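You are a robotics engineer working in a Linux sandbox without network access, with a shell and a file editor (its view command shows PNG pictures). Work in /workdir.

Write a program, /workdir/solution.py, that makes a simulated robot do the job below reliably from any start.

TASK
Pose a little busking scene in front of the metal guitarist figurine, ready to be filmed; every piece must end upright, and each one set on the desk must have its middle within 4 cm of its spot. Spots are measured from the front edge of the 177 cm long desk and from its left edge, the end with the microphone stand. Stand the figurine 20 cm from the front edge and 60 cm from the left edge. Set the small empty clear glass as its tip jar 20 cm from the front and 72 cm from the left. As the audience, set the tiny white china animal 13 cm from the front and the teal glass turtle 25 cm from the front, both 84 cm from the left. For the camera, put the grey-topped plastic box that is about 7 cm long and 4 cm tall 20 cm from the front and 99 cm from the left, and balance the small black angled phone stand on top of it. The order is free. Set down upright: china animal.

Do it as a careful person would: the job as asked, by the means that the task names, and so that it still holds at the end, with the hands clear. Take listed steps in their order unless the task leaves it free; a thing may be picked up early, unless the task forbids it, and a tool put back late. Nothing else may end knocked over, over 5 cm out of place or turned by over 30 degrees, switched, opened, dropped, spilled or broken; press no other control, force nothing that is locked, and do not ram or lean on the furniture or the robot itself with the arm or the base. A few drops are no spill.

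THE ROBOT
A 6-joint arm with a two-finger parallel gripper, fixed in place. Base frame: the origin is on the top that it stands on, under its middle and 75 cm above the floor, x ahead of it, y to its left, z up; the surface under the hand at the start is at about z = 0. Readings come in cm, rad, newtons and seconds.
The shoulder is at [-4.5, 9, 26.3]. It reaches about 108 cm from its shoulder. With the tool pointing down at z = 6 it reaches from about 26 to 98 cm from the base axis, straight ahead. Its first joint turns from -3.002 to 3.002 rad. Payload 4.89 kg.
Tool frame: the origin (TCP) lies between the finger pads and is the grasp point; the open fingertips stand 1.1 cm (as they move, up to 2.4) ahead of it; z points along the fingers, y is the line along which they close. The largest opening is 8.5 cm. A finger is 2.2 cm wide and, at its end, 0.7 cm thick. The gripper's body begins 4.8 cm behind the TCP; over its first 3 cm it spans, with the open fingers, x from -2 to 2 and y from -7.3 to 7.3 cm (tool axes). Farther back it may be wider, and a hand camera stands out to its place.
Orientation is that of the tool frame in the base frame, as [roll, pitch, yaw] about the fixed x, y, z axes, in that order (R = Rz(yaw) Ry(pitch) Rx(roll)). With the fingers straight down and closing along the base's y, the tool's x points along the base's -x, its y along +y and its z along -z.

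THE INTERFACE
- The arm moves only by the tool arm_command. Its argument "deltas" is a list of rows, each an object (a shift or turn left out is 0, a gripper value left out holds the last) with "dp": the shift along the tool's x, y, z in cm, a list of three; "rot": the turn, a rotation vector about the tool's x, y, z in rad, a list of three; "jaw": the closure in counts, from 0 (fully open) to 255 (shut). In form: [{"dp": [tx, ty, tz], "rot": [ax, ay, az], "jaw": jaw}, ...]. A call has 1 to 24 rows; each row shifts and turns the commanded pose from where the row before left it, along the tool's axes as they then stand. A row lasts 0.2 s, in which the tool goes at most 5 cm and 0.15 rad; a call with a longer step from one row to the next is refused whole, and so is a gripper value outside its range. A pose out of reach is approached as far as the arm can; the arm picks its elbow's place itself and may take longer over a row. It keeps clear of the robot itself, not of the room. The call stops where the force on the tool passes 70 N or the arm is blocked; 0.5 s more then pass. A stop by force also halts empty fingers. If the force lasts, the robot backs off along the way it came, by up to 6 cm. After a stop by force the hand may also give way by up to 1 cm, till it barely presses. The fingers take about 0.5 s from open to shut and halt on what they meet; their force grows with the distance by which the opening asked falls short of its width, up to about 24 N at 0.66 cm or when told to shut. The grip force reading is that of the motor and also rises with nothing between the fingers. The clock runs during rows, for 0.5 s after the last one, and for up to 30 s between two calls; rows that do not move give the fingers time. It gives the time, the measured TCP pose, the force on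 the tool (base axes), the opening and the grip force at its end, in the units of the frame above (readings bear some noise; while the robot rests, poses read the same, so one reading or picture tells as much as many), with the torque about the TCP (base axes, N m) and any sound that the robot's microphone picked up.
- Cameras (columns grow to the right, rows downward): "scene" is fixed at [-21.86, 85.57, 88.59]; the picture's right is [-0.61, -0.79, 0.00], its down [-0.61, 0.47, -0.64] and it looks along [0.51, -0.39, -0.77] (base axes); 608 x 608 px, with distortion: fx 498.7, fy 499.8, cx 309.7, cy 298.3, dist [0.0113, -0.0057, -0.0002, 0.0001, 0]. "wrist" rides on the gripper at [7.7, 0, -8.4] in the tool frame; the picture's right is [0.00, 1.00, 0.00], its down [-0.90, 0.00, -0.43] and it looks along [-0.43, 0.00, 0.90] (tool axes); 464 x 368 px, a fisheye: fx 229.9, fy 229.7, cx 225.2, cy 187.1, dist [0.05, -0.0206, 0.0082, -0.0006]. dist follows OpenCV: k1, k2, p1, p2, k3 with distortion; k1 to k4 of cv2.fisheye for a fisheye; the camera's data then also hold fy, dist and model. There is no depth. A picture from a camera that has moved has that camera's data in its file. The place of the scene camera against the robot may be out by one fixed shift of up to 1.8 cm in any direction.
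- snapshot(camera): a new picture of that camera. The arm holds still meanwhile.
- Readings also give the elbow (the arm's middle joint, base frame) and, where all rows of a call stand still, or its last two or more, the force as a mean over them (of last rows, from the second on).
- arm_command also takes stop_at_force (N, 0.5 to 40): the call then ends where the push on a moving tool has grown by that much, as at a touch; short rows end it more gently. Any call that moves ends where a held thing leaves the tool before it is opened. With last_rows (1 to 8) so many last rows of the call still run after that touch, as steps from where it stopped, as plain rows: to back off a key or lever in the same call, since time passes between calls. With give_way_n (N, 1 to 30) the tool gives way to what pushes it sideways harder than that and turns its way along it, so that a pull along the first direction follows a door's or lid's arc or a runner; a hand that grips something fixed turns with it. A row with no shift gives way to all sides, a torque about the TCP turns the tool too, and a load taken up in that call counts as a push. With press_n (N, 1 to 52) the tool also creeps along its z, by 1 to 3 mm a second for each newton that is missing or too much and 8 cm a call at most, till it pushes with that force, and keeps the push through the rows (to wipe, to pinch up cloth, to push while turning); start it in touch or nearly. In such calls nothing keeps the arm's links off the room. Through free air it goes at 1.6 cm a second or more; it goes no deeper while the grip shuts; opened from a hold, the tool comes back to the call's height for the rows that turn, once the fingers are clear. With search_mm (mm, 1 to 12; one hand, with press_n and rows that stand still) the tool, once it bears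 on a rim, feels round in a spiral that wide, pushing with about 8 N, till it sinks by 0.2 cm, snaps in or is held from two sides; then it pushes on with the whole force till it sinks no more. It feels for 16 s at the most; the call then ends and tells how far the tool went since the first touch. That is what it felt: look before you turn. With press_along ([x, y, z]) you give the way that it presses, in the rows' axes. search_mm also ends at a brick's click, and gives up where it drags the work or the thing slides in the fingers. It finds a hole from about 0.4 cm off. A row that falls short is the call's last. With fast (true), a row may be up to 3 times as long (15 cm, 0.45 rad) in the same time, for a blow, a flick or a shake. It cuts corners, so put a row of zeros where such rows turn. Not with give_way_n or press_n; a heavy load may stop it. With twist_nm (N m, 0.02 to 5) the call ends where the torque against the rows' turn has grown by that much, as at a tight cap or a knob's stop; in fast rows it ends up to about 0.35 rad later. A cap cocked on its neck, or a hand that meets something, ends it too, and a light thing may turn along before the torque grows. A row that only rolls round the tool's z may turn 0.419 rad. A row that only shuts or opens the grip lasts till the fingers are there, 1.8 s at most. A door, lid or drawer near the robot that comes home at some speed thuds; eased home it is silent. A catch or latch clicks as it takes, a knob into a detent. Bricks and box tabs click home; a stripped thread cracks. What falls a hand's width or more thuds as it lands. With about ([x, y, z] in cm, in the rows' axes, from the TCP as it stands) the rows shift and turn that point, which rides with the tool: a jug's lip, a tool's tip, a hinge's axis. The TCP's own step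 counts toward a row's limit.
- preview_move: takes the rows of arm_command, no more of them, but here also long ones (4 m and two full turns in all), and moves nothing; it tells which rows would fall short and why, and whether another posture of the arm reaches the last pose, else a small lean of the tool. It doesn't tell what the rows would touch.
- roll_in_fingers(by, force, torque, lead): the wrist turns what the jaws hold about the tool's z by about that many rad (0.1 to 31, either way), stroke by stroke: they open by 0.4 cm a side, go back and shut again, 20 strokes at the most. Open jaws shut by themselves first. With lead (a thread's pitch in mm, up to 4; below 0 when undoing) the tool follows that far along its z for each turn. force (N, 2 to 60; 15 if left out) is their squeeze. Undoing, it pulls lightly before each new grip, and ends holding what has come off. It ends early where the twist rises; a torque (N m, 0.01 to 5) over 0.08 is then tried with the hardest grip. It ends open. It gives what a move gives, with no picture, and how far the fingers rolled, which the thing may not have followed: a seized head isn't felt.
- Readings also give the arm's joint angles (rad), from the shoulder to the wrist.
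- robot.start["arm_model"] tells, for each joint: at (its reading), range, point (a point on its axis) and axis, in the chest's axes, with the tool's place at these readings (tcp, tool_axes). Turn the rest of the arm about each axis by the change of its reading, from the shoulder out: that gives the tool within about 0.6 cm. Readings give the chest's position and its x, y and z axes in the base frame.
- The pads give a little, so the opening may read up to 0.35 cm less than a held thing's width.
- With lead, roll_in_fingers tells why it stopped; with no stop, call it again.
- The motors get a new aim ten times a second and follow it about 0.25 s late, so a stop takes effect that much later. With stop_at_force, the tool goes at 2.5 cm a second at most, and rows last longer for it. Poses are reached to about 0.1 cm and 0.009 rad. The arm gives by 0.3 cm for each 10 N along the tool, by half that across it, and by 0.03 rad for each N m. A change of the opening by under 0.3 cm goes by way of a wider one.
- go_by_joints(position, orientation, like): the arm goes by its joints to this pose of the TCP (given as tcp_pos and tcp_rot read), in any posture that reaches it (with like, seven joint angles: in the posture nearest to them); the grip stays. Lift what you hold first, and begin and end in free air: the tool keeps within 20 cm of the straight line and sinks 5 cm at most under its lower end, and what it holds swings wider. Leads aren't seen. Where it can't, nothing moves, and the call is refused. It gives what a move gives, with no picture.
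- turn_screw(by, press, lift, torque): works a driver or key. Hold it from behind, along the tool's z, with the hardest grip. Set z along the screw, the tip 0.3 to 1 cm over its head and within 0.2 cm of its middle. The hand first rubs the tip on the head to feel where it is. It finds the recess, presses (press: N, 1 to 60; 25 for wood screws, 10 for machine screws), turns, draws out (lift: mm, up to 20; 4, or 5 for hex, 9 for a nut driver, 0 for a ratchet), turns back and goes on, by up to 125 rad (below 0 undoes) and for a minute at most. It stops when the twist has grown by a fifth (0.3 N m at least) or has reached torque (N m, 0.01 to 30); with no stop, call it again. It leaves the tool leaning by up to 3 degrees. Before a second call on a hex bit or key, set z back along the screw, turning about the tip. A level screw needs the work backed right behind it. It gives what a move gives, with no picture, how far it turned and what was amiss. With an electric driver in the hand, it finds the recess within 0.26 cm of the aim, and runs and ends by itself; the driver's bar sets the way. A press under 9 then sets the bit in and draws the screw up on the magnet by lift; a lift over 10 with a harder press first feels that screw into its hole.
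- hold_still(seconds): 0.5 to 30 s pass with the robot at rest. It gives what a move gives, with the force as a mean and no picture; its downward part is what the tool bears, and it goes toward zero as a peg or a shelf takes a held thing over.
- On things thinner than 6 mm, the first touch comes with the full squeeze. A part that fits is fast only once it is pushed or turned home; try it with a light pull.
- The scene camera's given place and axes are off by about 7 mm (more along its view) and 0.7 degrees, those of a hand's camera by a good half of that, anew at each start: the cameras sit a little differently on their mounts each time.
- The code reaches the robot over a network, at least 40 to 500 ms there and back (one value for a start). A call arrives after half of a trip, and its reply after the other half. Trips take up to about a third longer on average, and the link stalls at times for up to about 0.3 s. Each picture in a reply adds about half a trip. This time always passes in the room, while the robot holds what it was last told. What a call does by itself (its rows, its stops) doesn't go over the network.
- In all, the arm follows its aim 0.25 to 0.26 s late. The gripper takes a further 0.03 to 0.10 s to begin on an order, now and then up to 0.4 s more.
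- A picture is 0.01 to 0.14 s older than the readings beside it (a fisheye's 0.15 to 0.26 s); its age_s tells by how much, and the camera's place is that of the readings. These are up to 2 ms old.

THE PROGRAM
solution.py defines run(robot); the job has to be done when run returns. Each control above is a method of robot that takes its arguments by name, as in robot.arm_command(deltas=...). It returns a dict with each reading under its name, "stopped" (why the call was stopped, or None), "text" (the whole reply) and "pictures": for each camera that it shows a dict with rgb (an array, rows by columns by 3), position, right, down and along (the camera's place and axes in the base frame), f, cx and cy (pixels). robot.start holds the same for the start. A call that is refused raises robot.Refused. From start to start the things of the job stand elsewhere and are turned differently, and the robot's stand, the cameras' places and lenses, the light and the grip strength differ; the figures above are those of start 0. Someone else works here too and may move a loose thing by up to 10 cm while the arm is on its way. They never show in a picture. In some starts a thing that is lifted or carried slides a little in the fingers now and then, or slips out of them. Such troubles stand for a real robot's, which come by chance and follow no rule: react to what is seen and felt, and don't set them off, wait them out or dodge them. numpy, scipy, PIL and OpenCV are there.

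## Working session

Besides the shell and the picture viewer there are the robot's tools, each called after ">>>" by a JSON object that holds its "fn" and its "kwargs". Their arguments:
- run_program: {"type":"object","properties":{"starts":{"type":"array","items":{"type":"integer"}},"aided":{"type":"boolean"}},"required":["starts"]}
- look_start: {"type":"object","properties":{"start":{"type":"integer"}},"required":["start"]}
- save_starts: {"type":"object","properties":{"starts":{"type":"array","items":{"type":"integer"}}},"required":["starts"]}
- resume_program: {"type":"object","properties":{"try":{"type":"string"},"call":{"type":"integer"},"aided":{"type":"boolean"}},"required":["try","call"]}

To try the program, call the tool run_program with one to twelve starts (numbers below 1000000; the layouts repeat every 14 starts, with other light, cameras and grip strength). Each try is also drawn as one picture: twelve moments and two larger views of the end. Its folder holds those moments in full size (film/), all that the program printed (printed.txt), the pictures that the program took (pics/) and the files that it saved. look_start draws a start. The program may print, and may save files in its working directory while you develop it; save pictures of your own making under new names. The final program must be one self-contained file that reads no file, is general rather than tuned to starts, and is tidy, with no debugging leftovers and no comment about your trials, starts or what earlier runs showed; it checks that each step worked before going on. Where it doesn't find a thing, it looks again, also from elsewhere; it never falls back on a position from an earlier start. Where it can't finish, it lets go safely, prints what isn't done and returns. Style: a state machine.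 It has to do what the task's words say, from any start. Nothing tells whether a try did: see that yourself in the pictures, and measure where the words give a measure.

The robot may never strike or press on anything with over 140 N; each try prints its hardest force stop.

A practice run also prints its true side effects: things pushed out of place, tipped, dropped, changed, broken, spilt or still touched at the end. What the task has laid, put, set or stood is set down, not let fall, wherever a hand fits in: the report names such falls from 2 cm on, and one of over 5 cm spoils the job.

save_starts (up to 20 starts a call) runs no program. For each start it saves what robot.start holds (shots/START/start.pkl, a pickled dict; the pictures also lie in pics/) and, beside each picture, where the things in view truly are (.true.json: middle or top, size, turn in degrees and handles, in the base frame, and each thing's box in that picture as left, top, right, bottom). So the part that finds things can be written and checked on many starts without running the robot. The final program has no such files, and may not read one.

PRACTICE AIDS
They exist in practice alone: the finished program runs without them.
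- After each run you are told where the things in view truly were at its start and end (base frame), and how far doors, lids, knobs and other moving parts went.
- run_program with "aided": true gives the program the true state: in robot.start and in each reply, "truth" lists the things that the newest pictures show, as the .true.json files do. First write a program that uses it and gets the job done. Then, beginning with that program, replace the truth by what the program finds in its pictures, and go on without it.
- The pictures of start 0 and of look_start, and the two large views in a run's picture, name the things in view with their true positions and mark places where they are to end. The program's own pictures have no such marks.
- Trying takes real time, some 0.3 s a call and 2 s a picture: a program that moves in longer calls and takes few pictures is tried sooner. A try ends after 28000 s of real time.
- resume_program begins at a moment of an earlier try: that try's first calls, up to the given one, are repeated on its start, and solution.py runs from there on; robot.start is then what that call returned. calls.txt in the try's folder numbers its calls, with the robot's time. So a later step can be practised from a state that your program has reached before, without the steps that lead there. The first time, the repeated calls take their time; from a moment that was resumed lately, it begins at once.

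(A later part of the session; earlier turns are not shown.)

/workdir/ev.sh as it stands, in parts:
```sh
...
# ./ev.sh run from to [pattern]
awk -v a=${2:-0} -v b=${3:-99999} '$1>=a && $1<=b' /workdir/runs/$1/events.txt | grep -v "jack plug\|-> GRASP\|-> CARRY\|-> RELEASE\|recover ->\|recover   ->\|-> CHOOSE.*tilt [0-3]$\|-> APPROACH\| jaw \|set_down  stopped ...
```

```bash
cd /workdir; grep -n "animal" runs/029_start90/events.txt | awk -F: '{print $1}' | head -3; sed 's/array//g; s/guitarist //; s/china //; s/phone //; s/  */ /g; s/\[ /[/g; s/ \]/]/g' runs/029_start90/events.txt | awk '$1>395 && $1<900' | cut -c1-170
```

```text
13
128
129
 424.2 138 reach check True 0.86/0.00
 424.2 138 reach plan pick [50.82 75.2 28.9] z [-0.35 0.68 -0.64] x [-0.3 0.57 0.77] inobj [-0.46 0.89 3.48] put [85.01 12.95 3.48] z [-0.66 0.38 -0.64]
 424.2 138 reach -> APPROACH animal err [-0.02 -0.15 0.12] yaw -1.59 tilt 3
 427.8 138 approach check True 0.76/0.04
 427.8 138 approach -> GRASP animal err [-0.02 -0.18 0.12] yaw -1.59 tilt 3
 430.7 138 grasp jaw 209.05 1.63 31.3 [-0.5, 3.1, 5.5]
 432.1 138 grasp stopped stopped in row 1: the held thing left the tool; the commanded pose is [50.91 75.05 28.93] [0.7, 0.5, -0.1] 1.15
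 432.1 138 grasp jaw 219.43 1.15 0.1 [0.7, 0.5, -0.1]
 433.0 138 grasp jaw 229.8 0.86 0.1 [0.4, 0.2, 0.6]
 434.3 138 grasp jaw 168.91 2.84 0.0 [0.3, 0.6, 0.1]
 438.6 138 grasp TROUBLE the fingers did not close on the animal as they should
 438.6 138 recover -> CHOOSE animal
 438.6 138 search jaw 0.0 8.53 0.1 [-0.3, -0.5, 0.2]
 456.4 146 search find animal 6 0.81 (49.1,76.9,25.5) | 0.48 (48.1,71.4,24.0) | 0.41 (61.2,77.2,26.0)
 456.4 146 search -> CHOOSE animal err [-0.03 -0.16 0.19] yaw -3.83 tilt 3
 480.4 164 study find animal 6 0.84 (49.1,76.9,25.4) | 0.49 (48.1,71.5,23.9) | 0.14 (44.5,80.6,25.6)
 480.4 169 study -> CHOOSE animal err [-0.06 -0.09 0.07] yaw -2.13 tilt 3
 480.4 178 reach jaw 174.91 2.66 0.1 [-1.1, -0.6, -0.3]
 510.2 178 reach check True 0.79/0.04
 510.2 178 reach plan pick [50.39 75.64 28.18] z [-0.38 0.66 -0.64] x [-0.32 0.56 0.77] inobj [-1.18 1.38 2.81] put [85.79 12.7 2.81] z [-0.69 0.34 -0.64]
 510.2 178 reach -> APPROACH animal err [-0.06 -0.13 0.07] yaw -2.13 tilt 3
 513.8 178 approach check True 0.71/0.04
 513.8 178 approach -> GRASP animal err [-0.06 -0.09 0.07] yaw -2.13 tilt 3
 516.7 178 grasp jaw 214.98 1.86 19.3 [0.2, 0.2, 2.8]
 518.6 178 grasp jaw 186.52 2.27 0.0 [0.2, 0.1, -0.4]
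 520.7 178 grasp jaw 210.24 1.69 5.8 [0.4, 0.8, 1.4]
 521.7 178 grasp jaw 220.61 1.61 20.8 [0.0, 0.4, 1.9]
 522.6 178 grasp -> LIFT animal open 1.61 F [0.0, 0.4, 1.9] at [-0.16 0.15 -0.08] tilt 4
 525.9 178 lift -> CARRY animal open 1.61 F [0.4, 0.0, 0.0] at [0.8 -1.4 2.86] tilt 3
 525.9 179 carry stopped stopped in row 9: the held thing left the tool; the commanded pose is [51.2 68.52 35.79] [0.2, -0.1, -0.8] 1.2
 528.6 179 carry jaw 230.99 0.8 0.0 [-0.3, 0.1, 0.9]
 529.9 179 carry jaw 241.36 0.53 0.1 [-0.1, 0.3, -0.4]
 531.3 179 carry jaw 243.14 0.53 0.0 [-0.1, -0.1, -0.2]
 532.0 179 carry jaw 174.91 2.7 0.1 [0.1, 1.4, -0.3]
 536.0 179 carry TROUBLE the animal slipped out of the fingers
 536.0 179 recover -> CHOOSE animal
 536.0 179 search jaw 0.0 8.53 0.1 [0.0, 1.0, -0.3]
 553.6 190 search find animal 6 0.83 (51.5,72.1,26.5) LYING | 0.52 (48.1,71.7,23.8) | 0.43 (61.1,77.2,26.1)
 553.6 190 search -> CHOOSE animal err [-0.81 1. 1.34] yaw 1.2 tilt 90
 584.0 218 study find animal 7 0.82 (51.5,72.2,26.5) LYING | 0.55 (48.0,69.6,24.8) LYING | 0.10 (57.8,68.3,25.3)
 584.0 227 study -> CHOOSE animal err [-0.78 1.04 1.27] yaw 0.87 tilt 90
 584.0 239 reach jaw 168.91 2.94 0.1 [-0.2, -0.5, 0.1]
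 618.4 239 reach check True 0.84/0.05
 618.4 239 reach plan pick [51.72 68.89 27.94] z [0.13 0.81 -0.57] x [0.09 0.57 0.82] inobj [-1.6 1.66 2.72] put [46.44 13.86 2.38] z [-0.48 0.66 -0.57]
 618.4 239 reach -> APPROACH animal err [-0.82 1. 1.27] yaw 0.87 tilt 90
 622.0 239 approach check True 0.77/0.00
 622.0 239 approach -> GRASP animal err [-0.82 1. 1.27] yaw 0.87 tilt 90
 622.0 239 grasp OTHER-MOVED acrylic riser [56.3 72.3 26.9] [56.4 72.7 26.9]
 624.7 239 grasp jaw 209.05 1.51 0.0 [-0.7, -0.4, -0.1]
 626.1 239 grasp jaw 219.43 1.25 0.0 [-0.3, -0.6, 0.2]
 627.3 239 grasp jaw 229.8 0.82 0.0 [-0.6, -0.5, 0.4]
 628.1 239 grasp jaw 168.91 2.83 0.1 [0.3, -0.1, -0.7]
 632.0 239 grasp TROUBLE the fingers did not close on the animal as they should
 632.0 239 recover -> CHOOSE animal
 632.0 239 search jaw 0.0 8.48 0.1 [-0.1, 0.3, -0.9]
 651.1 258 search find animal 6 0.81 (51.6,73.1,26.3) LYING | 0.53 (47.8,70.4,25.6) LYING | 0.44 (61.2,77.3,25.6)
 651.1 258 search -> CHOOSE animal err [-0.61 1.17 1.14] yaw 1.34 tilt 90
 688.2 286 study find animal 7 0.81 (51.6,73.2,26.2) LYING | 0.50 (48.0,71.4,23.8)
 688.2 295 study -> CHOOSE animal err [-0.61 1.23 1.01] yaw 1.37 tilt 90
 688.2 311 reach jaw 180.89 2.48 0.1 [-0.4, 0.5, -0.7]
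 722.3 311 reach check True 0.86/0.04
 722.3 311 reach plan pick [52.15 69.86 27.94] z [-0.09 0.7 -0.71] x [-0.09 0.7 0.71] inobj [-0.98 1.61 3.22] put [46.69 14.08 2.59] z [-0.56 0.43 -0.71]
 722.3 311 reach -> APPROACH animal err [-0.61 1.19 1.01] yaw 1.37 tilt 90
 725.8 311 approach check True 0.79/0.04
 725.8 311 approach -> GRASP animal err [-0.61 1.16 1.01] yaw 1.37 tilt 90
 725.8 311 grasp OTHER-MOVED acrylic riser [56.4 72.7 26.9] [56.5 73.2 26.9]
 728.6 311 grasp jaw 220.91 1.58 19.0 [0.2, -0.9, 0.5]
 730.1 311 grasp jaw 194.82 2.03 0.1 [0.0, -0.2, -1.2]
 732.6 311 grasp jaw 218.54 1.67 19.9 [0.1, 0.5, 0.6]
 733.9 311 grasp -> LIFT animal open 1.67 F [0.1, 0.5, 0.6] at [-0.17 0.07 -0.1] tilt 90
 736.2 311 lift -> CARRY animal open 1.67 F [0.3, 0.5, -0.3] at [-0.62 -0.89 1.38] tilt 90
 738.7 312 carry stopped stopped in row 8: the held thing left the tool; the commanded pose is [51.27 58.33 28.63] [0.0, -1.1, 0.8] 1.18
 740.7 312 carry jaw 228.91 0.85 0.0 [0.3, 0.0, -0.4]
 741.5 312 carry jaw 239.29 0.5 0.0 [0.2, 0.3, 1.0]
 742.8 312 carry jaw 243.14 0.5 0.0 [0.6, 0.6, 0.5]
 743.5 312 carry jaw 180.89 2.49 0.1 [-0.1, 0.5, 0.4]
 747.2 312 carry TROUBLE the animal slipped out of the fingers
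 747.2 312 recover -> CHOOSE animal
 747.2 312 search jaw 0.0 8.54 0.0 [0.0, 0.0, -0.3]
 768.9 333 search find animal 7 0.50 (45.3,70.2,22.8) | 0.48 (47.5,69.5,23.6) | 0.42 (57.2,74.7,26.2)
 768.9 333 search -> CHOOSE animal err [17.53 -13.62 22.99] yaw -103.94 tilt 90
 806.7 360 study find animal 6 0.50 (45.1,70.7,22.3) | 0.48 (48.0,71.6,23.7) | 0.20 (46.7,66.5,27.0)
 806.7 366 study -> CHOOSE animal err [17.42 -13.16 22.46] yaw -118.38 tilt 90
 806.7 378 reach jaw 174.91 2.65 0.1 [-0.3, 0.3, -0.3]
 840.8 378 reach check True 0.40/0.62
 840.8 378 reach plan pick [45.04 69.4 25.28] z [-0.31 0.81 -0.5] x [-0.18 0.47 0.87] inobj [-0.16 -1.25 3.02] put [84.28 11.77 3.02] z [-0.53 0.68 -0.5]
 840.8 378 reach -> APPROACH animal err [17.42 -13.16 22.46] yaw -118.38 tilt 90
 844.4 378 approach check True 0.22/0.17
 844.4 378 approach -> GRASP animal err [17.42 -13.16 22.46] yaw -118.38 tilt 90
 844.4 378 grasp stopped stopped in row 4: the force on the tool changed by as much as was aske [45.56 67.91 26.05] [0.2, 1.1, -0.2] 2.65
 848.5 378 grasp TROUBLE the fingers met something on their way to the animal
 848.5 378 recover -> CHOOSE animal
 848.5 378 search jaw 0.0 8.48 0.0 [-0.2, -1.1, -1.0]
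 866.8 395 search find animal 6 0.49 (47.8,71.8,23.4) | 0.41 (45.1,70.7,23.1) | 0.30 (43.2,81.0,24.0)
 866.8 395 search -> CHOOSE animal err [20.03 -12.01 23.59] yaw 147.11 tilt 90
 899.5 418 study find animal 6 0.49 (47.7,71.7,23.3) | 0.12 (45.3,76.0,27.5)
 899.5 425 study -> CHOOSE animal err [20. -12.1 23.48] yaw 142.71 tilt 90
 899.5 436 reach jaw 186.82 2.29 0.0 [1.0, 0.7, -0.9]
```

```bash
cd /workdir; sed 's/array//g; s/guitarist //; s/china //; s/phone //; s/  */ /g; s/\[ /[/g; s/ \]/]/g' runs/029_start32/events.txt | awk '$1>395' | cut -c1-170
```

```text
 433.3 116 study find animal 7 0.86 (59.3,73.0,25.5) | 0.39 (61.7,77.2,25.1) | 0.36 (66.6,70.0,24.3)
 433.3 124 study -> CHOOSE animal err [0.04 -0.05 0.16] yaw 0.0 tilt 3
 433.3 141 reach jaw 177.9 2.61 0.0 [0.3, 0.5, 0.2]
 480.7 141 reach check True 0.84/0.05
 480.7 141 reach plan pick [60.34 72.33 28.1] z [-0.7 0.31 -0.64] x [-0.59 0.26 0.77] inobj [0.97 -0.71 2.64] put [82.81 13.13 2.64] z [0.76 0.08 -0.64]
 480.7 141 reach -> APPROACH animal err [0.08 -0.01 0.16] yaw 0.0 tilt 3
 484.7 141 approach check True 0.79/0.05
 484.7 141 approach -> GRASP animal err [0.12 0.03 0.16] yaw 0.0 tilt 3
 487.7 141 grasp jaw 217.94 1.42 6.9 [0.1, 0.3, 0.5]
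 489.2 141 grasp jaw 228.32 1.42 24.4 [-0.9, -0.2, 0.4]
 490.4 141 grasp jaw 199.57 1.8 0.2 [0.2, -0.1, 0.1]
 493.2 141 grasp jaw 223.28 1.46 19.5 [-0.6, -0.2, 0.4]
 494.6 141 grasp -> LIFT animal open 1.46 F [-0.6, -0.2, 0.4] at [-0.02 -0.13 -0.08] tilt 6
 497.6 141 lift jaw 233.66 0.62 0.0 [0.1, -0.1, -0.1]
 498.8 141 lift jaw 243.14 0.47 0.2 [-0.6, -0.4, -0.4]
 500.2 141 lift jaw 243.14 0.47 0.1 [-0.2, -0.3, 0.8]
 501.2 141 lift jaw 177.9 2.62 0.1 [-0.1, 0.2, 1.5]
 505.5 141 lift TROUBLE the animal did not come up with the hand
 505.5 141 recover -> CHOOSE animal
 505.5 141 search jaw 0.0 8.53 0.0 [0.9, 0.5, -0.6]
 544.7 160 search find animal 7 0.82 (60.4,73.1,26.4) LYING | 0.52 (70.3,74.0,26.4) LYING | 0.39 (60.8,78.0,25.3)
 544.7 160 search -> CHOOSE animal err [-0.99 -1.13 2.08] yaw -0.85 tilt 105
 586.5 179 study find animal 7 0.82 (60.4,73.2,26.4) LYING | 0.42 (64.9,77.2,25.1) | 0.41 (61.1,79.6,24.8)
 586.5 186 study -> CHOOSE animal err [-0.98 -1.09 2.07] yaw -0.35 tilt 105
 586.5 203 reach jaw 159.93 3.19 0.0 [-0.1, 0.1, 0.4]
 629.9 203 reach check True 0.83/0.08
 629.9 203 reach plan pick [60.98 73.57 28.17] z [-0.03 0.34 -0.94] x [0.08 -0.94 -0.34] inobj [-0.47 -1.89 0.25] put [52.17 8.75 2.74] z [-0.26 0.22 -0.94]
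 629.9 203 reach -> APPROACH animal err [-1.06 -1.09 2.07] yaw -0.35 tilt 105
 633.9 203 approach check True 0.72/0.04
 633.9 203 approach -> GRASP animal err [-1.02 -1.09 2.07] yaw -0.35 tilt 105
 637.0 203 grasp jaw 200.16 1.88 2.7 [1.5, -0.5, 0.8]
 638.9 203 grasp jaw 210.53 1.88 18.1 [-0.5, 0.4, 0.2]
 640.1 203 grasp jaw 185.93 2.28 0.1 [0.2, -0.1, 1.0]
 642.5 204 grasp jaw 209.64 1.9 11.4 [0.3, 0.0, 0.1]
 643.7 204 grasp -> LIFT animal open 1.9 F [0.3, 0.0, 0.1] at [0.12 -0. -0.04] tilt 116
 646.1 204 lift -> CARRY animal open 1.9 F [-0.7, -0.3, -0.1] at [-0.08 -0.91 1.54] tilt 116
 649.8 205 carry OTHER-MOVED jack plug [67.8 35. 0.5] [61.7 48. 0.5]
 655.5 205 carry OTHER-MOVED jack plug [61.7 48. 0.5] [67.8 35. 0.5]
 661.8 205 carry check True guita 0.58/0.38
 661.8 205 carry -> SET_DOWN animal open 1.9 F [-0.1, 0.0, 0.0] at [-0.03 -0.16 1.55] tilt 116
 661.8 205 set_down stopped stopped in row 10: the force on the tool changed by as much as was ask [52.14 8.57 2.77] [-0.2, -0.6, -0.1] 1.9
 665.2 205 set_down -> RELEASE animal open 1.9 F [-0.2, -0.6, -0.1] at [-0.02 -0.17 0.03] tilt 117
 665.2 205 release jaw 159.93 3.17 0.0 [0.8, 0.0, 0.0]
 669.6 205 release check True guita 0.43/0.34, 0.73/0.37
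 669.6 205 release -> CHOOSE animal err [0.07 -1.3 2.03] yaw -9.35 tilt 105
 669.6 205 study jaw 0.0 8.51 0.1 [-0.2, -0.9, -0.4]
 685.8 207 study OTHER-MOVED jack plug [67.8 35. 0.5] [61.7 48. 0.5]
 685.8 207 study OTHER-MOVED jack plug [61.7 48. 0.5] [67.8 35. 0.5]
 702.2 225 study find animal 6 0.83 (51.9,7.9,1.0) LYING | 0.04 (54.7,13.3,0.0)
 702.2 231 study -> CHOOSE animal err [0.3 -1.24 2.11] yaw -1.05 tilt 105
 702.2 259 reach -> STUDY animal err [0.3 -1.24 2.11] yaw -1.05 tilt 105
 745.2 260 study OTHER-MOVED jack plug [67.8 35. 0.5] [61.7 48. 0.5]
 745.2 260 study OTHER-MOVED jack plug [61.7 48. 0.5] [67.8 35. 0.5]
 761.6 277 study find animal 6 0.84 (51.9,7.9,1.0) LYING | 0.04 (54.8,13.4,0.0) | 0.04 (48.1,14.1,0.0)
 761.6 283 study -> CHOOSE animal err [0.31 -1.29 2.09] yaw -1.03 tilt 105
 761.6 312 reach -> STUDY animal err [0.31 -1.29 2.09] yaw -1.03 tilt 105
 804.2 312 study OTHER-MOVED jack plug [67.8 35. 0.5] [61.7 48. 0.5]
 804.2 313 study OTHER-MOVED jack plug [61.7 48. 0.5] [67.8 35. 0.5]
 820.7 332 study find animal 6 0.84 (51.9,7.9,1.0) LYING | 0.04 (54.8,13.3,0.0)
 820.7 338 study -> CHOOSE animal err [0.3 -1.25 2.11] yaw -1.1 tilt 105
 820.7 367 reach preview short ; no clear posture reaches the last pose from here; it does with the tool turned by [0.105, 0.035, 0.244] rad about the base axes)
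 820.7 369 reach preview short ; no clear posture reaches the last pose from here; it does with the tool turned by [0.105, 0.035, 0.244] rad about the base axes)
 820.7 370 reach preview short ; no clear posture reaches the last pose from here; it does with the tool turned by [0.105, 0.035, 0.244] rad about the base axes)
 820.7 371 reach preview short ; no clear posture reaches the last pose from here; it does with the tool turned by [0.105, 0.017, 0.244] rad about the base axes)
 820.7 373 reach preview short ; no clear posture reaches the last pose from here; it does with the tool turned by [0.105, 0.017, 0.244] rad about the base axes)
 820.7 374 reach preview short ; no clear posture reaches the last pose from here; it does with the tool turned by [0.105, 0.017, 0.244] rad about the base axes)
 820.7 375 reach jaw 153.93 3.4 0.0 [-0.4, 0.1, 1.0]
 871.3 376 reach check False guita 0.50/0.20, 0.24/0.94
 871.3 376 reach -> CHOOSE animal
 874.0 376 search jaw 0.0 8.53 0.0 [-0.3, 0.1, 0.8]
 886.0 377 search OTHER-MOVED jack plug [67.8 35. 0.5] [61.7 48. 0.5]
 888.6 377 search OTHER-MOVED jack plug [61.7 48. 0.5] [67.8 35. 0.5]
 888.6 377 search OTHER-MOVED jack plug [67.8 35. 0.5] [61.7 48. 0.5]
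 888.6 377 search OTHER-MOVED jack plug [61.7 48. 0.5] [67.8 35. 0.5]
 893.5 377 search OTHER-MOVED jack plug [67.8 35. 0.5] [61.7 48. 0.5]
 893.5 377 search OTHER-MOVED jack plug [61.7 48. 0.5] [67.8 35. 0.5]
 903.2 384 search find animal 4 0.81 (51.9,7.9,1.0) LYING | 0.01 (62.2,21.3,-0.0) | 0.00 (61.0,17.9,0.0)
 903.2 384 search -> CHOOSE animal err [0.28 -1.24 2.12] yaw -1.29 tilt 105
 922.7 385 study OTHER-MOVED jack plug [67.8 35. 0.5] [61.7 48. 0.5]
 922.7 385 study OTHER-MOVED jack plug [61.7 48. 0.5] [67.8 35. 0.5]
 939.1 403 study find animal 6 0.83 (51.9,7.9,1.0) LYING | 0.05 (54.8,13.4,0.0)
 939.1 410 study -> CHOOSE animal err [0.32 -1.29 2.08] yaw -1.46 tilt 105
 939.1 460 reach preview short ; no clear posture reaches the last pose from here; it does with the tool turned by [0.087, 0.052, 0.244] rad about the base axes)
 939.1 461 reach preview short ; no clear posture reaches the last pose from here; it does with the tool turned by [0.087, 0.052, 0.244] rad about the base axes)
 939.1 462 reach preview short ; no clear posture reaches the last pose from here; it does with the tool turned by [0.087, 0.052, 0.244] rad about the base axes)
 939.1 463 reach preview short ; no clear posture reaches the last pose from here; it does with the tool turned by [0.087, 0.035, 0.244] rad about the base axes)
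 939.1 464 reach preview short ; no clear posture reaches the last pose from here; it does with the tool turned by [0.087, 0.035, 0.244] rad about the base axes)
 939.1 464 reach -> STUDY animal err [0.32 -1.29 2.08] yaw -1.46 tilt 105
 987.7 465 study OTHER-MOVED jack plug [67.8 35. 0.5] [61.7 48. 0.5]
 987.7 465 study OTHER-MOVED jack plug [61.7 48. 0.5] [67.8 35. 0.5]
1004.1 485 study find animal 6 0.83 (51.9,7.9,1.0) LYING | 0.04 (54.9,13.4,0.0) | 0.04 (47.3,14.1,0.0)
1004.1 491 study -> CHOOSE animal err [0.3 -1.29 2.08] yaw -1.9 tilt 105
1004.1 521 reach preview short ; no clear posture reaches the last pose from here; it does with the tool turned by [0.087, 0.035, 0.244] rad about the base axes)
1004.1 522 reach preview short ; no clear posture reaches the last pose from here; it does with the tool turned by [0.087, 0.035, 0.244] rad about the base axes)
1004.1 523 reach preview short ; no clear posture reaches the last pose from here; it does with the tool turned by [0.087, 0.035, 0.244] rad about the base axes)
1004.1 525 reach jaw 165.92 2.95 0.1 [0.2, 0.9, 1.1]
1058.8 525 reach check True 0.79/0.08
1058.8 525 reach plan pick [51.07 11.16 2.35] z [0.06 -0.86 -0.5] x [0.03 -0.5 0.87] inobj [-1. -1.92 2.91] put [84.83 11.01 2.91] z [-0.4 0.58 -0.71]
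1058.8 525 reach -> APPROACH animal err [0.22 -1.26 2.08] yaw -1.9 tilt 105
1063.0 525 approach check True 0.73/0.04
1063.0 525 approach -> GRASP animal err [0.18 -1.26 2.08] yaw -1.9 tilt 105
1066.1 525 grasp jaw 206.09 1.65 0.0 [-0.2, 0.5, -0.1]
1067.9 525 grasp jaw 216.46 1.47 6.7 [0.9, 1.1, 0.2]
1069.4 525 grasp jaw 226.84 1.47 21.3 [0.3, -0.9, 1.6]
1070.3 525 grasp jaw 198.08 1.88 0.1 [0.7, 0.4, -0.1]
1072.8 525 grasp jaw 221.8 1.51 16.8 [0.5, -0.9, 0.1]
1074.2 525 grasp -> LIFT animal open 1.51 F [0.5, -0.9, 0.1] at [0. -0.03 -0.08] tilt 105
1076.2 525 lift -> CARRY animal open 1.51 F [-0.4, -0.6, 0.5] at [0.09 -0.06 1.45] tilt 105
1091.6 526 carry check True glass 0.41/0.31
1091.6 526 carry -> SET_DOWN animal open 1.51 F [0.1, 0.6, -1.2] at [-0.06 0.06 1.46] tilt 11
1091.6 526 set_down stopped stopped in row 7: the force on the tool changed by as much as was aske [84.86 11.05 3.41] [0.0, -0.5, 0.6] 1.51
1094.3 526 set_down -> RELEASE animal open 1.51 F [0.0, -0.5, 0.6] at [0.03 0.05 0.5] tilt 11
1094.3 526 release jaw 165.92 2.94 0.0 [1.0, 0.6, 0.2]
1098.8 527 release check False 0.75/1.84, turtl 0.73/0.07, 0.57/0.75
1098.8 527 release -> CHOOSE animal
1098.8 527 search jaw 0.0 8.53 0.1 [1.4, 0.2, -0.2]
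1121.3 531 search find stand 4 0.54 (99.2,20.1,4.1) | 0.05 (107.7,31.1,0.0) | 0.02 (84.7,33.3,4.1)
1121.3 531 search -> CHOOSE stand err [-0.04 -0.18 0.] yaw -3.68 tilt 0
1145.4 533 search find animal 4 0.81 (83.6,13.2,0.0) | 0.00 (99.9,22.7,0.0)
1145.4 533 search -> CHOOSE animal err [-0.07 0.04 0.1] yaw 0.59 tilt 3
1158.7 534 review OTHER-MOVED jack plug [67.8 35. 0.5] [61.7 48. 0.5]
1162.9 534 review OTHER-MOVED jack plug [61.7 48. 0.5] [67.8 35. 0.5]
1162.9 534 review OTHER-MOVED jack plug [67.8 35. 0.5] [61.7 48. 0.5]
1162.9 534 review find box 4 0.80 (99.0,20.1,0.0) | 0.78 (99.0,20.2,0.0)
1162.9 536 review find stand 4 0.46 (99.4,20.0,4.1)
1162.9 538 review find figurine 4 0.55 (60.6,20.3,0.0)
1162.9 538 review find glass 4 0.78 (72.0,20.1,0.0)
1162.9 538 review find turtle 4 0.76 (83.8,24.7,0.0)
1162.9 539 review find animal 4 0.77 (83.6,13.3,0.0)
1162.9 539 review -> CHOOSE animal
1162.9 539 finish -> DONE animal
```

```bash
cd /workdir; cat dev/w5.py; cd dev; python3 w5.py 2>&1 | tail -30
```

```text
from lib import *
for f in sorted(glob.glob('/workdir/runs/02[015]_start*/log.pkl')+glob.glob('/workdir/runs/019_start*/log.pkl')):
    L=pickle.load(open(f,'rb')); s=''
    for i,v in enumerate(L['views']):
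        if v['state']=='carry':
            n=v['thing']; T,tilt=v['true'][n]; dz=v['belief'][n][2,3]-T[2,3]
            if dz>.35 and n!='china animal': s+=' | %s foot %.2f sunk %.2f tilt %d'%(n,T[2,3],dz,tilt)
    if s: print(f[14:25],s)
019_start4/  | turtle foot 1.00 sunk 0.51 tilt 3
020_start11  | turtle foot 1.30 sunk 0.44 tilt 4
020_start13  | turtle foot 0.60 sunk 1.03 tilt 7
020_start15  | turtle foot 0.60 sunk 0.99 tilt 8
020_start20  | glass foot 0.00 sunk 1.53 tilt 0 | box foot 1.20 sunk 0.55 tilt 0 | turtle foot 0.90 sunk 0.75 tilt 3
020_start8/  | glass foot 0.10 sunk 1.50 tilt 2
021_start1/  | turtle foot 1.10 sunk 0.41 tilt 3
021_start14  | turtle foot 0.90 sunk 0.47 tilt 3
025_start22  | guitarist figurine foot 0.10 sunk 1.51 tilt 1 | phone stand foot 4.40 sunk 1.10 tilt 6 | turtle foot 1.00 sunk 0.58 tilt 3
025_start24  | phone stand foot 4.90 sunk 0.69 tilt 3
025_start25  | box foot -0.10 sunk 1.55 tilt 8
025_start30  | guitarist figurine foot -0.60 sunk 2.36 tilt 10 | guitarist figurine foot 0.00 sunk 1.59 tilt 0 | turtle foot 1.00 sunk 0.48 tilt 3
```

```bash
cd /workdir; for r in runs/0{19,20,21,25,28,29}_*; do echo -n "$(basename $r): "; grep -E "set_down +-> RELEASE|left the tool|did not come up" $r/events.txt | sed -E 's/.*RELEASE (guitarist |china |phone )?([a-z]+) .* at \[ *([-0-9.]+) +([-0-9.]+) +([-0-9.]+) *\] tilt ([0-9]+).*/\2 \5\/\6/; s/.*(carry|lift|grasp|set_down) +stopped.*left the tool.*/LOST(\1)/; s/.*TROUBLE.*come up.*/NOTUP/' | tr '\n' ';' ; echo; done
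```

```text
019_start10: figurine 0.02/0;glass -0.15/0;box 0.02/0;stand -0.02/0;turtle 0.06/0;animal 0.23/4;
019_start3: figurine 0.04/0;glass 0.01/0;box -0.09/0;stand 0.14/0;turtle 0.01/0;animal 0.01/5;
019_start4: figurine -0.07/0;glass -0.02/0;box 0.14/0;stand 0.28/1;turtle 0.41/3;animal 0.04/9;
019_start5: figurine 0.03/0;glass 0.06/0;box 0.09/0;stand 0.09/0;turtle 0.08/0;animal 0.1/11;
020_start11: figurine -0.1/0;glass 0.03/0;box -0.11/0;stand 0.01/0;turtle 0.46/4;animal -0.05/8;
020_start12: figurine -0.01/0;glass 0.09/0;box 0.06/0;stand 0.04/0;turtle -0.02/0;animal -0.03/11;
020_start13: figurine -0.04/0;glass 0.13/1;box -0.14/0;stand 0.07/0;turtle 0.39/2;animal 0.03/9;
020_start15: figurine 0.03/0;glass 0.03/0;box -0./0;stand 0.11/0;turtle 0.99/8;animal -0.01/8;
020_start16: figurine 0./0;glass 0.07/0;box -0.02/0;stand -0.03/0;turtle 0.01/0;animal 0.21/8;animal 0.08/4;
020_start20: figurine -0.09/0;glass 1.53/0;box 0.53/0;stand 0.03/0;turtle 0.78/2;animal 0.47/10;
020_start7: figurine 0.03/1;glass 0.05/0;box -0.07/0;stand -0.11/0;turtle 0.02/0;animal 0.29/9;
020_start8: figurine 0.01/0;glass 1.49/2;box -0.03/0;stand 0.13/0;turtle -0.01/0;LOST(carry);animal 0.15/3;
021_start0: figurine 0./0;glass -0.09/0;box 0.05/0;stand -0.05/0;turtle -0.07/0;animal -0.06/84;animal 0.01/5;
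021_start1: figurine 0.06/0;glass 0.02/0;box 0.03/0;stand -0.04/0;turtle 0.35/3;animal 0.11/9;
021_start14: figurine 0.04/0;glass -0.03/0;box 0.01/0;stand 0.03/0;turtle 0.42/3;animal 0.3/14;animal -0.05/6;
021_start2: figurine 0.06/1;glass -0.02/0;box 0.03/0;stand -0.01/0;turtle -0.04/0;animal 0.32/2;
021_start6: figurine -0.01/0;glass 0.02/0;box -0./0;stand -0.08/0;turtle 0.01/0;LOST(grasp);animal 0.19/14;animal -0.04/2;
021_start9: figurine -0.17/0;glass 0.07/0;box 0.14/0;stand -0.03/0;turtle 0.02/0;animal -0.05/10;
025_start21: figurine 0.01/0;glass -0.07/0;box -0.08/0;stand -0./0;turtle 0.03/0;animal -0.03/5;
025_start22: figurine 1.43/1;glass 0.05/0;box -0.15/0;stand 1.08/6;turtle 0.54/3;animal 0.04/5;
025_start23: figurine -0.01/0;glass 0.04/0;box -0.01/0;stand 0.13/0;turtle -0.06/0;animal -0.04/7;
025_start24: figurine 0.18/0;glass 0.11/0;box 0.01/0;stand 0.64/3;turtle -0./0;animal 0.21/2;
025_start25: figurine 0.1/0;glass -0.04/0;box 1.43/7;stand -0.04/0;turtle 0.2/2;animal -0.03/7;
025_start26: figurine -0.03/0;glass 0.02/0;box -0.02/0;stand 0.05/0;turtle 0.14/0;animal 0.05/7;
025_start27: figurine 0.04/0;glass 0.11/0;box 0.02/0;stand -0.09/0;turtle 0.05/0;animal 0.03/6;
025_start28: figurine 0.06/0;glass -0.03/0;box 0.02/0;stand -0.04/0;turtle 0.02/0;animal 0.23/6;
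025_start30: figurine 1.76/9;figurine 1.59/1;glass 0.08/0;box 0.16/0;stand 0.02/0;turtle 0.43/3;animal 0.09/4;
025_start34: figurine 0.09/0;glass 0.05/0;box 0.02/0;stand 0.11/0;turtle -0.04/0;animal 0.4/9;
028_start20: figurine -0.03/0;glass -0.01/0;box 0.02/0;stand 0.66/3;turtle 0.61/4;animal 0.09/3;
028_start22: figurine -0.02/0;glass 0.03/0;box 0.08/0;stand 0.02/0;turtle 0.04/0;animal -0.04/6;
028_start25: figurine 0.06/0;glass 0.02/0;box -0.06/0;stand -0.02/0;turtle -0.06/0;animal -0.09/7;
028_start30: figurine 0./0;glass -0.1/0;box 0.09/0;stand 0.04/0;turtle -0./0;animal 0.11/3;
028_start34: figurine -0.01/1;glass 0.05/0;box 0.02/0;stand 0.09/0;turtle 0.07/0;animal 0.37/19;animal 0.04/2;
028_start48: figurine 1.64/0;glass 0.07/0;box -0.03/0;stand 1.69/8;
029_start31: figurine -0.06/1;glass 0.05/0;box -0.1/0;stand 0.1/0;turtle 0.07/0;animal -0.08/6;
029_start32: figurine -0.11/0;glass 0.12/0;box -0./0;stand 0.07/0;turtle 0.1/0;NOTUP;animal 0.03/117;animal 0.5/11;
029_start33: figurine -0.04/0;glass -0.03/0;box 0.06/0;stand 0.03/0;turtle 0.44/3;animal 0.16/9;
029_start35: figurine 0.06/0;glass 0./0;box -0./0;stand 0.07/0;turtle -0.04/0;animal 0.06/5;
029_start48: figurine 0.13/0;glass -0.02/0;box 0.03/0;stand 0.01/0;turtle -0.06/0;animal 0.5/14;
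029_start62: figurine 0.13/0;glass -0.1/0;box -0.01/0;stand 0.04/0;turtle 1.18/1;animal 0.3/7;
029_start76: figurine 0.06/0;glass -0.02/0;box 0.08/0;stand 0.01/0;turtle -0.07/0;animal 0.28/9;
029_start90: figurine 0.06/0;glass 1.59/0;box 0.03/0;stand -0.06/0;turtle -0.04/0;LOST(grasp);LOST(carry);LOST(carry);
```

```bash
cd /workdir; sed 's/array//g; s/guitarist //; s/china //; s/phone //; s/  */ /g; s/\[ /[/g; s/ \]/]/g' runs/029_start90/events.txt | awk '$1>900' | grep -v "jaw\|jack plug" | cut -c1-150 | grep -E "OTHER|stopped|TROUBLE|find|SHORT" | head -50; grep -h "find china" runs/0{19,20,21,25,28,29}_*/events.txt | awk '{st=$3; q=$8; a[st]=a[st]" "q} END{for(s in a) print s, a[s]}' | while read s r; do echo $s $(echo $r | tr ' ' '\n' | sort -n | tr '\n' ' '); done
```

```text
 937.0 437 grasp OTHER-MOVED copper pipe [46.4 72. 30.7] [46.1 72.6 30.7]
 937.0 437 grasp stopped stopped in row 5: the force on the tool changed by as much as was aske [48.57 69.85 27.49] [1.6, -0.2, 0.8] 2.29
 941.3 437 grasp TROUBLE the fingers met something on their way to the animal
 959.9 449 search find animal 6 0.44 (47.7,70.9,24.4) | 0.29 (57.8,73.7,26.1) | 0.25 (60.1,67.4,25.8)
 987.9 474 study find animal 6 0.47 (47.3,70.7,24.0) | 0.41 (45.1,71.3,22.4) | 0.09 (51.9,67.3,25.3)
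1037.8 493 grasp stopped stopped in row 10: the force on the tool changed by as much as was ask [48.56 70.53 27.89] [-0.6, -0.2, 0.5] 2.61
1047.6 493 grasp TROUBLE the fingers did not close on the animal as they should
1072.6 495 search OTHER-MOVED micro[38.3 52. 37.4] [38. 52.8 37.9]
1081.2 508 search find animal 6 0.52 (47.7,69.2,25.8) LYING | 0.29 (54.6,73.8,25.9) | 0.20 (43.9,80.8,25.5)
1110.8 531 study find animal 6 0.41 (47.5,70.6,23.9) | 0.17 (43.8,71.9,27.4)
1149.9 546 search find animal 6 0.42 (47.6,70.4,24.6) | 0.37 (60.8,69.1,24.2) | 0.26 (57.7,73.7,26.3)
1180.2 567 study find animal 6 0.43 (47.4,70.7,24.1) | 0.22 (44.1,71.7,23.7) | 0.12 (51.7,67.4,24.9)
1240.8 588 grasp TROUBLE the fingers did not close on the animal as they should
1273.8 597 search find animal 6 0.54 (47.7,69.2,25.8) LYING | 0.24 (53.2,58.7,26.5) | 0.21 (41.9,81.1,25.3)
1298.9 617 study find animal 6 0.45 (47.2,70.8,23.9) | 0.24 (44.4,71.0,24.5)
1336.5 636 grasp stopped stopped in row 10: the force on the tool changed by as much as was ask [48.27 70.19 27.73] [0.1, 0.5, 0.5] 2.56
1346.9 636 grasp TROUBLE the fingers did not close on the animal as they should
1365.0 649 search find animal 6 0.42 (47.5,70.3,24.4) | 0.28 (57.8,73.8,26.1) | 0.20 (44.1,80.7,25.8)
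1394.5 671 study find animal 6 0.46 (47.3,70.7,23.9) | 0.23 (44.0,71.7,23.6)
1462.8 693 review find box 4 0.87 (99.0,20.1,0.0) | 0.48 (98.0,20.5,0.0)
1462.8 695 review find stand 4 0.56 (99.4,20.0,4.1)
1462.8 697 review find figurine 4 0.60 (59.3,19.7,0.0)
1462.8 697 review find glass 4 0.79 (72.0,20.0,0.0)
1462.8 697 review find turtle 4 0.77 (84.7,24.5,0.0)
survey 0.52 0.52 0.61 0.62 0.64 0.64 0.67 0.67 0.68 0.68 0.68 0.72 0.72 0.73 0.75 0.76 0.76 0.78 0.78 0.78 0.79 0.80 0.80 0.81 0.82 0.82 0.82 0.82 0.82 0.82 0.83 0.83 0.83 0.83 0.83 0.84 0.84 0.84 0.85 0.85 0.85 0.85
review 0.69 0.70 0.75 0.75 0.75 0.75 0.76 0.76 0.77 0.77 0.77 0.78 0.78 0.79 0.79 0.79 0.79 0.79 0.79 0.80 0.80 0.80 0.80 0.80 0.81 0.81 0.81 0.81 0.81 0.82 0.82 0.82 0.83 0.83 0.83 0.83 0.83 0.83 0.84 0.86
study 0.41 0.43 0.45 0.46 0.47 0.49 0.50 0.56 0.62 0.63 0.69 0.70 0.71 0.73 0.75 0.77 0.78 0.78 0.78 0.79 0.79 0.79 0.79 0.81 0.81 0.81 0.81 0.82 0.82 0.82 0.83 0.83 0.83 0.83 0.83 0.83 0.83 0.83 0.84 0.84 0.84 0.84 0.84 0.84 0.84 0.84 0.84 0.85 0.85 0.85 0.85 0.85 0.85 0.85 0.85 0.85 0.85 0.85 0.86 0.86 0.86 0.86 0.86 0.86 0.86 0.86 0.86 0.86
search 0.42 0.42 0.44 0.49 0.50 0.52 0.54 0.61 0.64 0.75 0.77 0.77 0.81 0.81 0.81 0.81 0.81 0.82 0.82 0.83 0.83
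```

View /workdir/runs/029_start90/film.png

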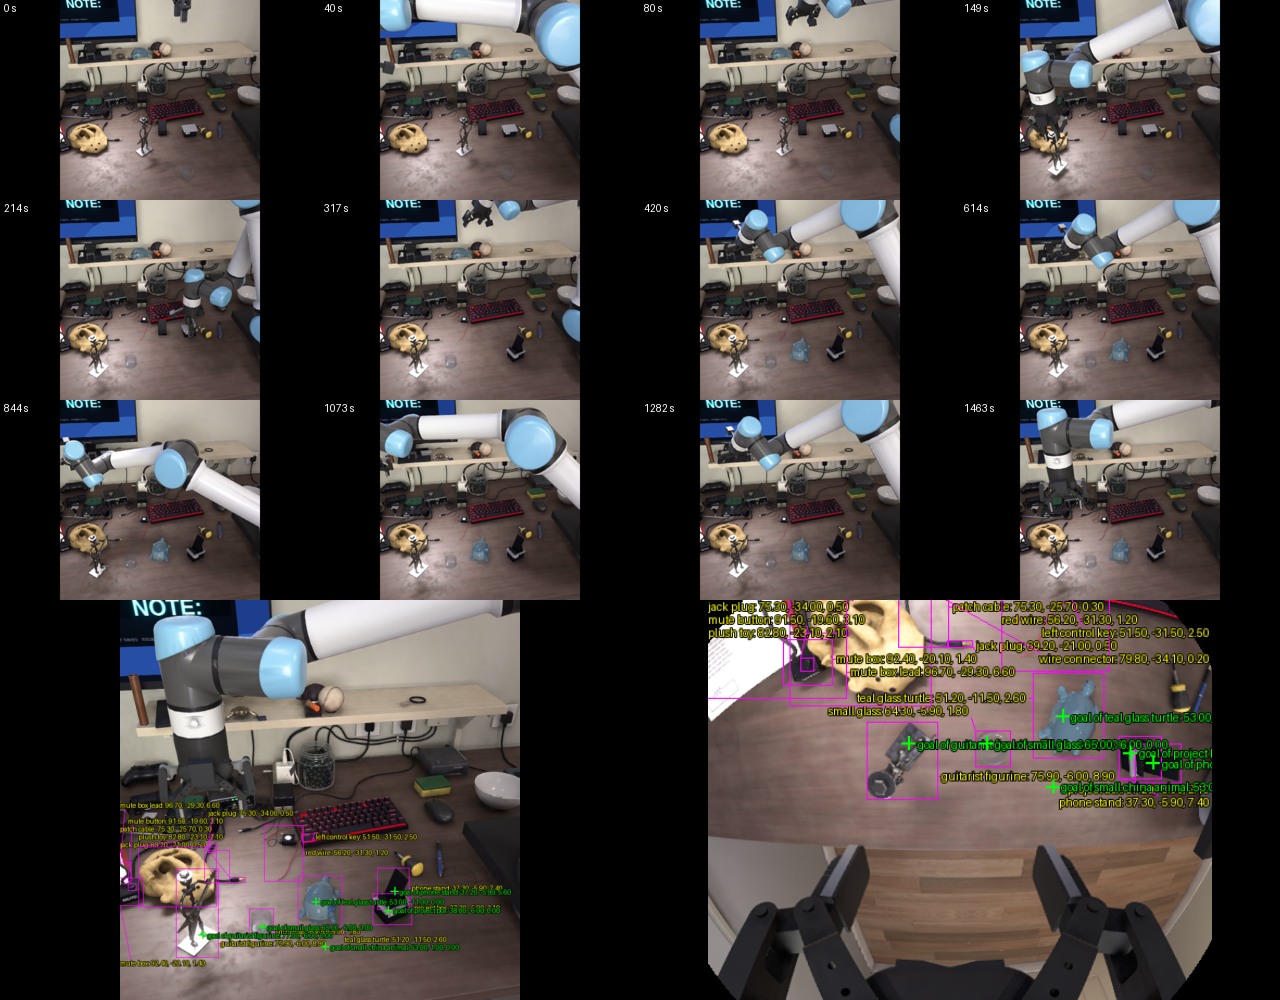

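```bash
cd /workdir; grep -E "(study|search) +find china animal [0-9] 0\.[56]" runs/0{19,20,21,25,28,29}_*/events.txt | grep -v start90 | cut -c6-170; echo; grep -hE "find china animal" runs/0{19,20,21,25,28,29}_*/events.txt | awk -F'|' '{print $2}' | awk '$1>0.45' | sort -r | head -20; grep -E "survey +find china animal [0-9]+ 0\.[56]" runs/0{19,20,21,25,28,29}_*/events.txt | cut -c6-170
```

```text
020_start16/events.txt: 382.8   103 study     find china animal 6 0.56 (50.3,72.0,26.5) LYING | 0.49 (44.2,71.1,23.9) | 0.29 (53.9,72.4,25.9)
021_start6/events.txt: 516.5   141 search    find china animal 6 0.61 (48.4,77.5,25.3) | 0.42 (47.7,70.8,24.6) | 0.37 (61.1,77.0,26.3)
021_start6/events.txt: 554.9   165 study     find china animal 6 0.63 (48.4,77.3,25.5) | 0.39 (47.9,71.5,23.8) | 0.09 (52.7,79.2,26.0)
021_start6/events.txt: 642.7   195 search    find china animal 6 0.64 (48.4,77.4,25.4) | 0.49 (47.6,71.0,24.0) | 0.49 (47.6,70.9,24.0)
021_start6/events.txt: 679.9   215 study     find china animal 6 0.62 (48.4,77.4,25.3) | 0.38 (47.9,71.3,23.6) | 0.07 (44.6,79.7,26.2)
028_start30/events.txt: 393.6   131 study     find china animal 7 0.69 (48.8,72.2,25.5) | 0.45 (43.7,70.9,24.0) | 0.44 (47.5,71.7,23.3)

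 0.85 (59.3,73.1,25.4) 
 0.84 (59.6,73.0,25.5) 
 0.84 (59.5,73.0,25.5) 
 0.84 (59.1,73.0,25.4) 
 0.83 (59.5,73.0,25.4) 
 0.83 (59.4,73.1,25.5) 
 0.82 (59.3,72.9,25.5) 
 0.79 (59.1,72.9,25.5) 
 0.79 (58.9,72.8,25.4) 
 0.67 (50.3,75.7,25.5) 
 0.67 (48.6,72.3,25.4) 
 0.56 (66.8,70.3,24.2) 
 0.55 (50.5,71.7,27.0) LYING 
 0.55 (48.0,69.6,24.8) LYING 
 0.54 (66.4,70.0,24.4) 
 0.54 (50.0,71.9,26.9) LYING 
 0.53 (47.8,70.4,25.6) LYING 
 0.53 (44.1,65.0,0.0) 
 0.52 (79.8,47.8,0.0) 
 0.52 (70.3,74.0,26.4) LYING 
019_start10/events.txt:  76.2    57 survey    find china animal 19 0.68 (49.7,72.3,25.5) | 0.50 (43.9,64.8,0.0) | 0.46 (79.9,47.7,0.0)
020_start16/events.txt:  90.9    51 survey    find china animal 19 0.67 (49.3,72.2,25.5) | 0.47 (79.9,47.5,0.0) | 0.46 (52.5,61.2,0.0)
020_start20/events.txt:  96.6    44 survey    find china animal 19 0.64 (50.3,75.7,25.6) | 0.48 (80.2,47.9,0.0) | 0.46 (44.4,65.0,0.0)
021_start6/events.txt: 121.7    64 survey    find china animal 20 0.61 (49.9,75.6,25.4) | 0.50 (43.9,64.8,0.0) | 0.47 (79.9,47.6,0.0)
025_start30/events.txt:  96.5    65 survey    find china animal 19 0.68 (49.0,72.4,25.4) | 0.50 (80.0,47.9,0.0) | 0.49 (44.0,65.0,0.0)
025_start34/events.txt:  88.7    65 survey    find china animal 20 0.52 (50.1,75.7,25.5) | 0.50 (79.8,47.7,0.0) | 0.48 (44.1,65.0,0.0)
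028_start20/events.txt:  98.8    62 survey    find china animal 19 0.64 (50.3,75.7,25.6) | 0.50 (80.2,48.0,0.0) | 0.49 (44.4,65.0,0.0)
028_start30/events.txt:  96.5    64 survey    find china animal 19 0.68 (48.6,72.3,25.5) | 0.67 (48.6,72.3,25.4) | 0.49 (43.6,64.8,0.0)
028_start34/events.txt:  89.7    68 survey    find china animal 20 0.52 (50.3,75.6,25.6) | 0.50 (80.1,47.8,0.0) | 0.49 (44.3,65.0,0.0)
029_start62/events.txt:  89.8    67 survey    find china animal 20 0.62 (50.3,75.7,25.5) | 0.50 (80.2,47.7,0.0) | 0.48 (44.3,65.0,0.0)
029_start76/events.txt:  83.9    58 survey    find china animal 19 0.67 (50.3,75.7,25.5) | 0.67 (50.3,75.7,25.5) | 0.50 (52.8,61.4,0.0)
```

```bash
cd /workdir; cat dev/e4.py; cat dev/r3.py; cat dev/w4.py; cat dev/inject.py; grep -n "" runs/029_start32/calls.txt | sed -n '1,3p;205,225p' | cut -c1-160
```

```text
def raw(name='small china animal'):
    x=RAW[name]; return place(np.linalg.inv(LOG['F'])@shift(x['centre'])).round(2),x.get('yaw'),x.get('tilt'),x.get('foot_top_z')
def run(robot):
    L=pickle.load(open('/workdir/runs/025_start34/log.pkl','rb'))
    spy=Spy(robot); spy.start=dict(robot.start,arm_model=L['start']['arm_model']); spy.start['chest position']=L['start']['chest position']
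    LOG['F']=L['F']; job=CTX['job']=Job(spy); arm=job.arm; arm.adopt_frame(L['F']); del L
    take_truth(robot.snapshot(camera='wrist')['truth']); print([ (n,raw(n)[0]) for n in RAW if 'riser' in n or 'pipe' in n]); print('start',raw())
    def jaw(w,step=.35):
        arm.set_opening(w,step); print('ask',w,'open',arm.opening,'N',arm.reading['gripper_force'],arm.reading['wrist_force'][2],*raw())
    home=arm.aim; x,z=home[:3,0],home[:3,2]
    def test(name,off):
        print(name); arm.slide(place(home-arm.aim)+off,.2); jaw(1.55)
        if arm.opening<1.7: jaw(1.25)
        w=arm.opening; arm.set_opening(w+.45); jaw(w-.35)
        arm.slide(.8*Z,.3); arm.hold_still(12); arm.slide(.1*Z,.3); take_truth(arm.reading.get('truth')); print('  held',arm.opening,*raw())
        arm.slide(-1.4*Z,.2,stop_at_force=2.5); jaw(2.8,.4)
    test('deep.3',.3*z); test('same',0*z); test('x-.25',-.25*x)
from q6 import *
def report(p,t):
    G=p.pick; h=heading_of(G[:3,2]); cl={k:min(Obstacles(None,P).distance(G@shift(-b*Z),hand_balls(p.opening),3) for b in (0,.5,1,2,3,5)).round(2) for k,P in TRUEO.items()}
    loc=apply(np.linalg.inv(p.grasp@shift(tip_ahead(p.width)*Z)),t.points); m,w,d=pad_contacts(loc[None]); pn=apply(np.linalg.inv(p.grasp@shift(tip_ahead(p.width)*Z)),[t.parts[0].mean(0)])[0]; x,y,z=loc.T; k=(abs(x)<1.1)&(z<0); c=[loc[k][np.argmax(s*y[k])][[0,2]].round(1) for s in (1,-1)]
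    return 'head %4.0f lean %2.0f y %4.0f cam %.1f w %.1f fault %.2f head %s c %s %s fl %.2f put %2.0f'%(h,np.degrees(np.arccos(-G[2,2])),heading_of(G[:3,1])%180,G[2,0],p.width,d[0],pn[[0,2]].round(1),*c,Obstacles(None,np.zeros((1,3)),t.support).over_floor(G,hand_balls(p.width)),np.degrees(np.arccos(-p.put[2,2])))+''.join(' %s %.2f'%kv for kv in cl.items())
if __name__=='__main__':
  for f in sorted(glob.glob('/workdir/cache/*%s*.pkl'%(sys.argv[1] if sys.argv[1:] else ''))):
    S,t=cached(f); t0=time.time()
    P=list(plans_for(t,*(S.goals(t) if t.upright else S.parking(t)),S.obstacles(t,t.support),S.obstacles(t))); print(f[15:],place(t.pose),len(P),'%.0fs'%(time.time()-t0))
    for p in P[::3][:2]: print('  ',report(p,t))
from r3 import *
for f in sys.argv[1:]:
    S,t=cached(f'/workdir/cache/{f}_animal_0.pkl'); t.pinches=eval(os.environ.get('PIN','t.pinches')); picks,widths,costs=t.grasps(); ob=S.obstacles(t,t.support); cr=np.zeros(len(costs))
    for w in np.unique(widths):
        s=np.flatnonzero(widths==w); cr[s]=cramped(ob,picks[s],t,w)
    G=np.linalg.inv(t.pose)@picks; cl=np.round(heading_of(G[:,:3,1])%180); tot=costs+cr; print(f)
    for c in np.unique(cl):
        s=np.flatnonzero((cl==c)&np.isfinite(tot))
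        if len(s):
            i=s[np.argmin(tot[s])]; p=Plan(G[i],picks[i],picks[i],None,widths[i],t.opening_for(widths[i])); print('%3d %.1f+%.1f'%(c,costs[i],cr[i]),report(p,t))

# ======== experiment harness: state from an earlier log
def inject(robot,run,cachef):
    L=pickle.load(open(f'/workdir/runs/{run}/log.pkl','rb')); D=pickle.load(open(f'/workdir/cache/{cachef}.pkl','rb'))
    spy=Spy(robot); spy.start=dict(robot.start,arm_model=L['start']['arm_model']); spy.start['chest position']=L['start']['chest position']
    LOG['F']=L['F']; LOG['start']=L['start']; job=CTX['job']=Job(spy); job.arm.adopt_frame(L['F']); S=job.scene
    S.desk,S.surfaces,S.mount=D['desk'],D['surfaces'],L['mount']; S.calibrate=lambda:None
    for o in S.things: o.pose=D['poses'][o.name]
    t=job.thing=S.named(D['name']); S.drop_specks(t); t.studied=True; job.resume=State.CHOOSE; take_truth(robot.start.get('truth'))
    return job,t
def states(job,state,until):
    while state not in until:
        try: state=getattr(job,state.name.lower())()
        except Trouble as e: job.troubles+=1; state=State.RECOVER
    return state
def raw(name):
    x=RAW[name]; return place(np.linalg.inv(LOG['F'])@shift(x['centre'])).round(2),round(x['yaw'],1),x['tilt']
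1:1 1.2 s arm_command
2:2 1.5 s snapshot
3:3 6.2 s arm_command
205:205 493.2 s arm_command
206:206 494.6 s arm_command
207:207 497.6 s arm_command
208:208 498.8 s arm_command
209:209 500.2 s arm_command
210:210 501.2 s arm_command
211:211 502.7 s arm_command
212:212 505.5 s arm_command
213:213 506.9 s arm_command
214:214 507.2 s preview_move
215:215 510.2 s arm_command
216:216 510.4 s snapshot
217:217 510.9 s preview_move
218:218 513.3 s arm_command
219:219 513.5 s snapshot
220:220 514.0 s preview_move
221:221 516.7 s arm_command
222:222 517.0 s snapshot
223:223 518.1 s preview_move
224:224 523.3 s arm_command
225:225 528.8 s arm_command
```

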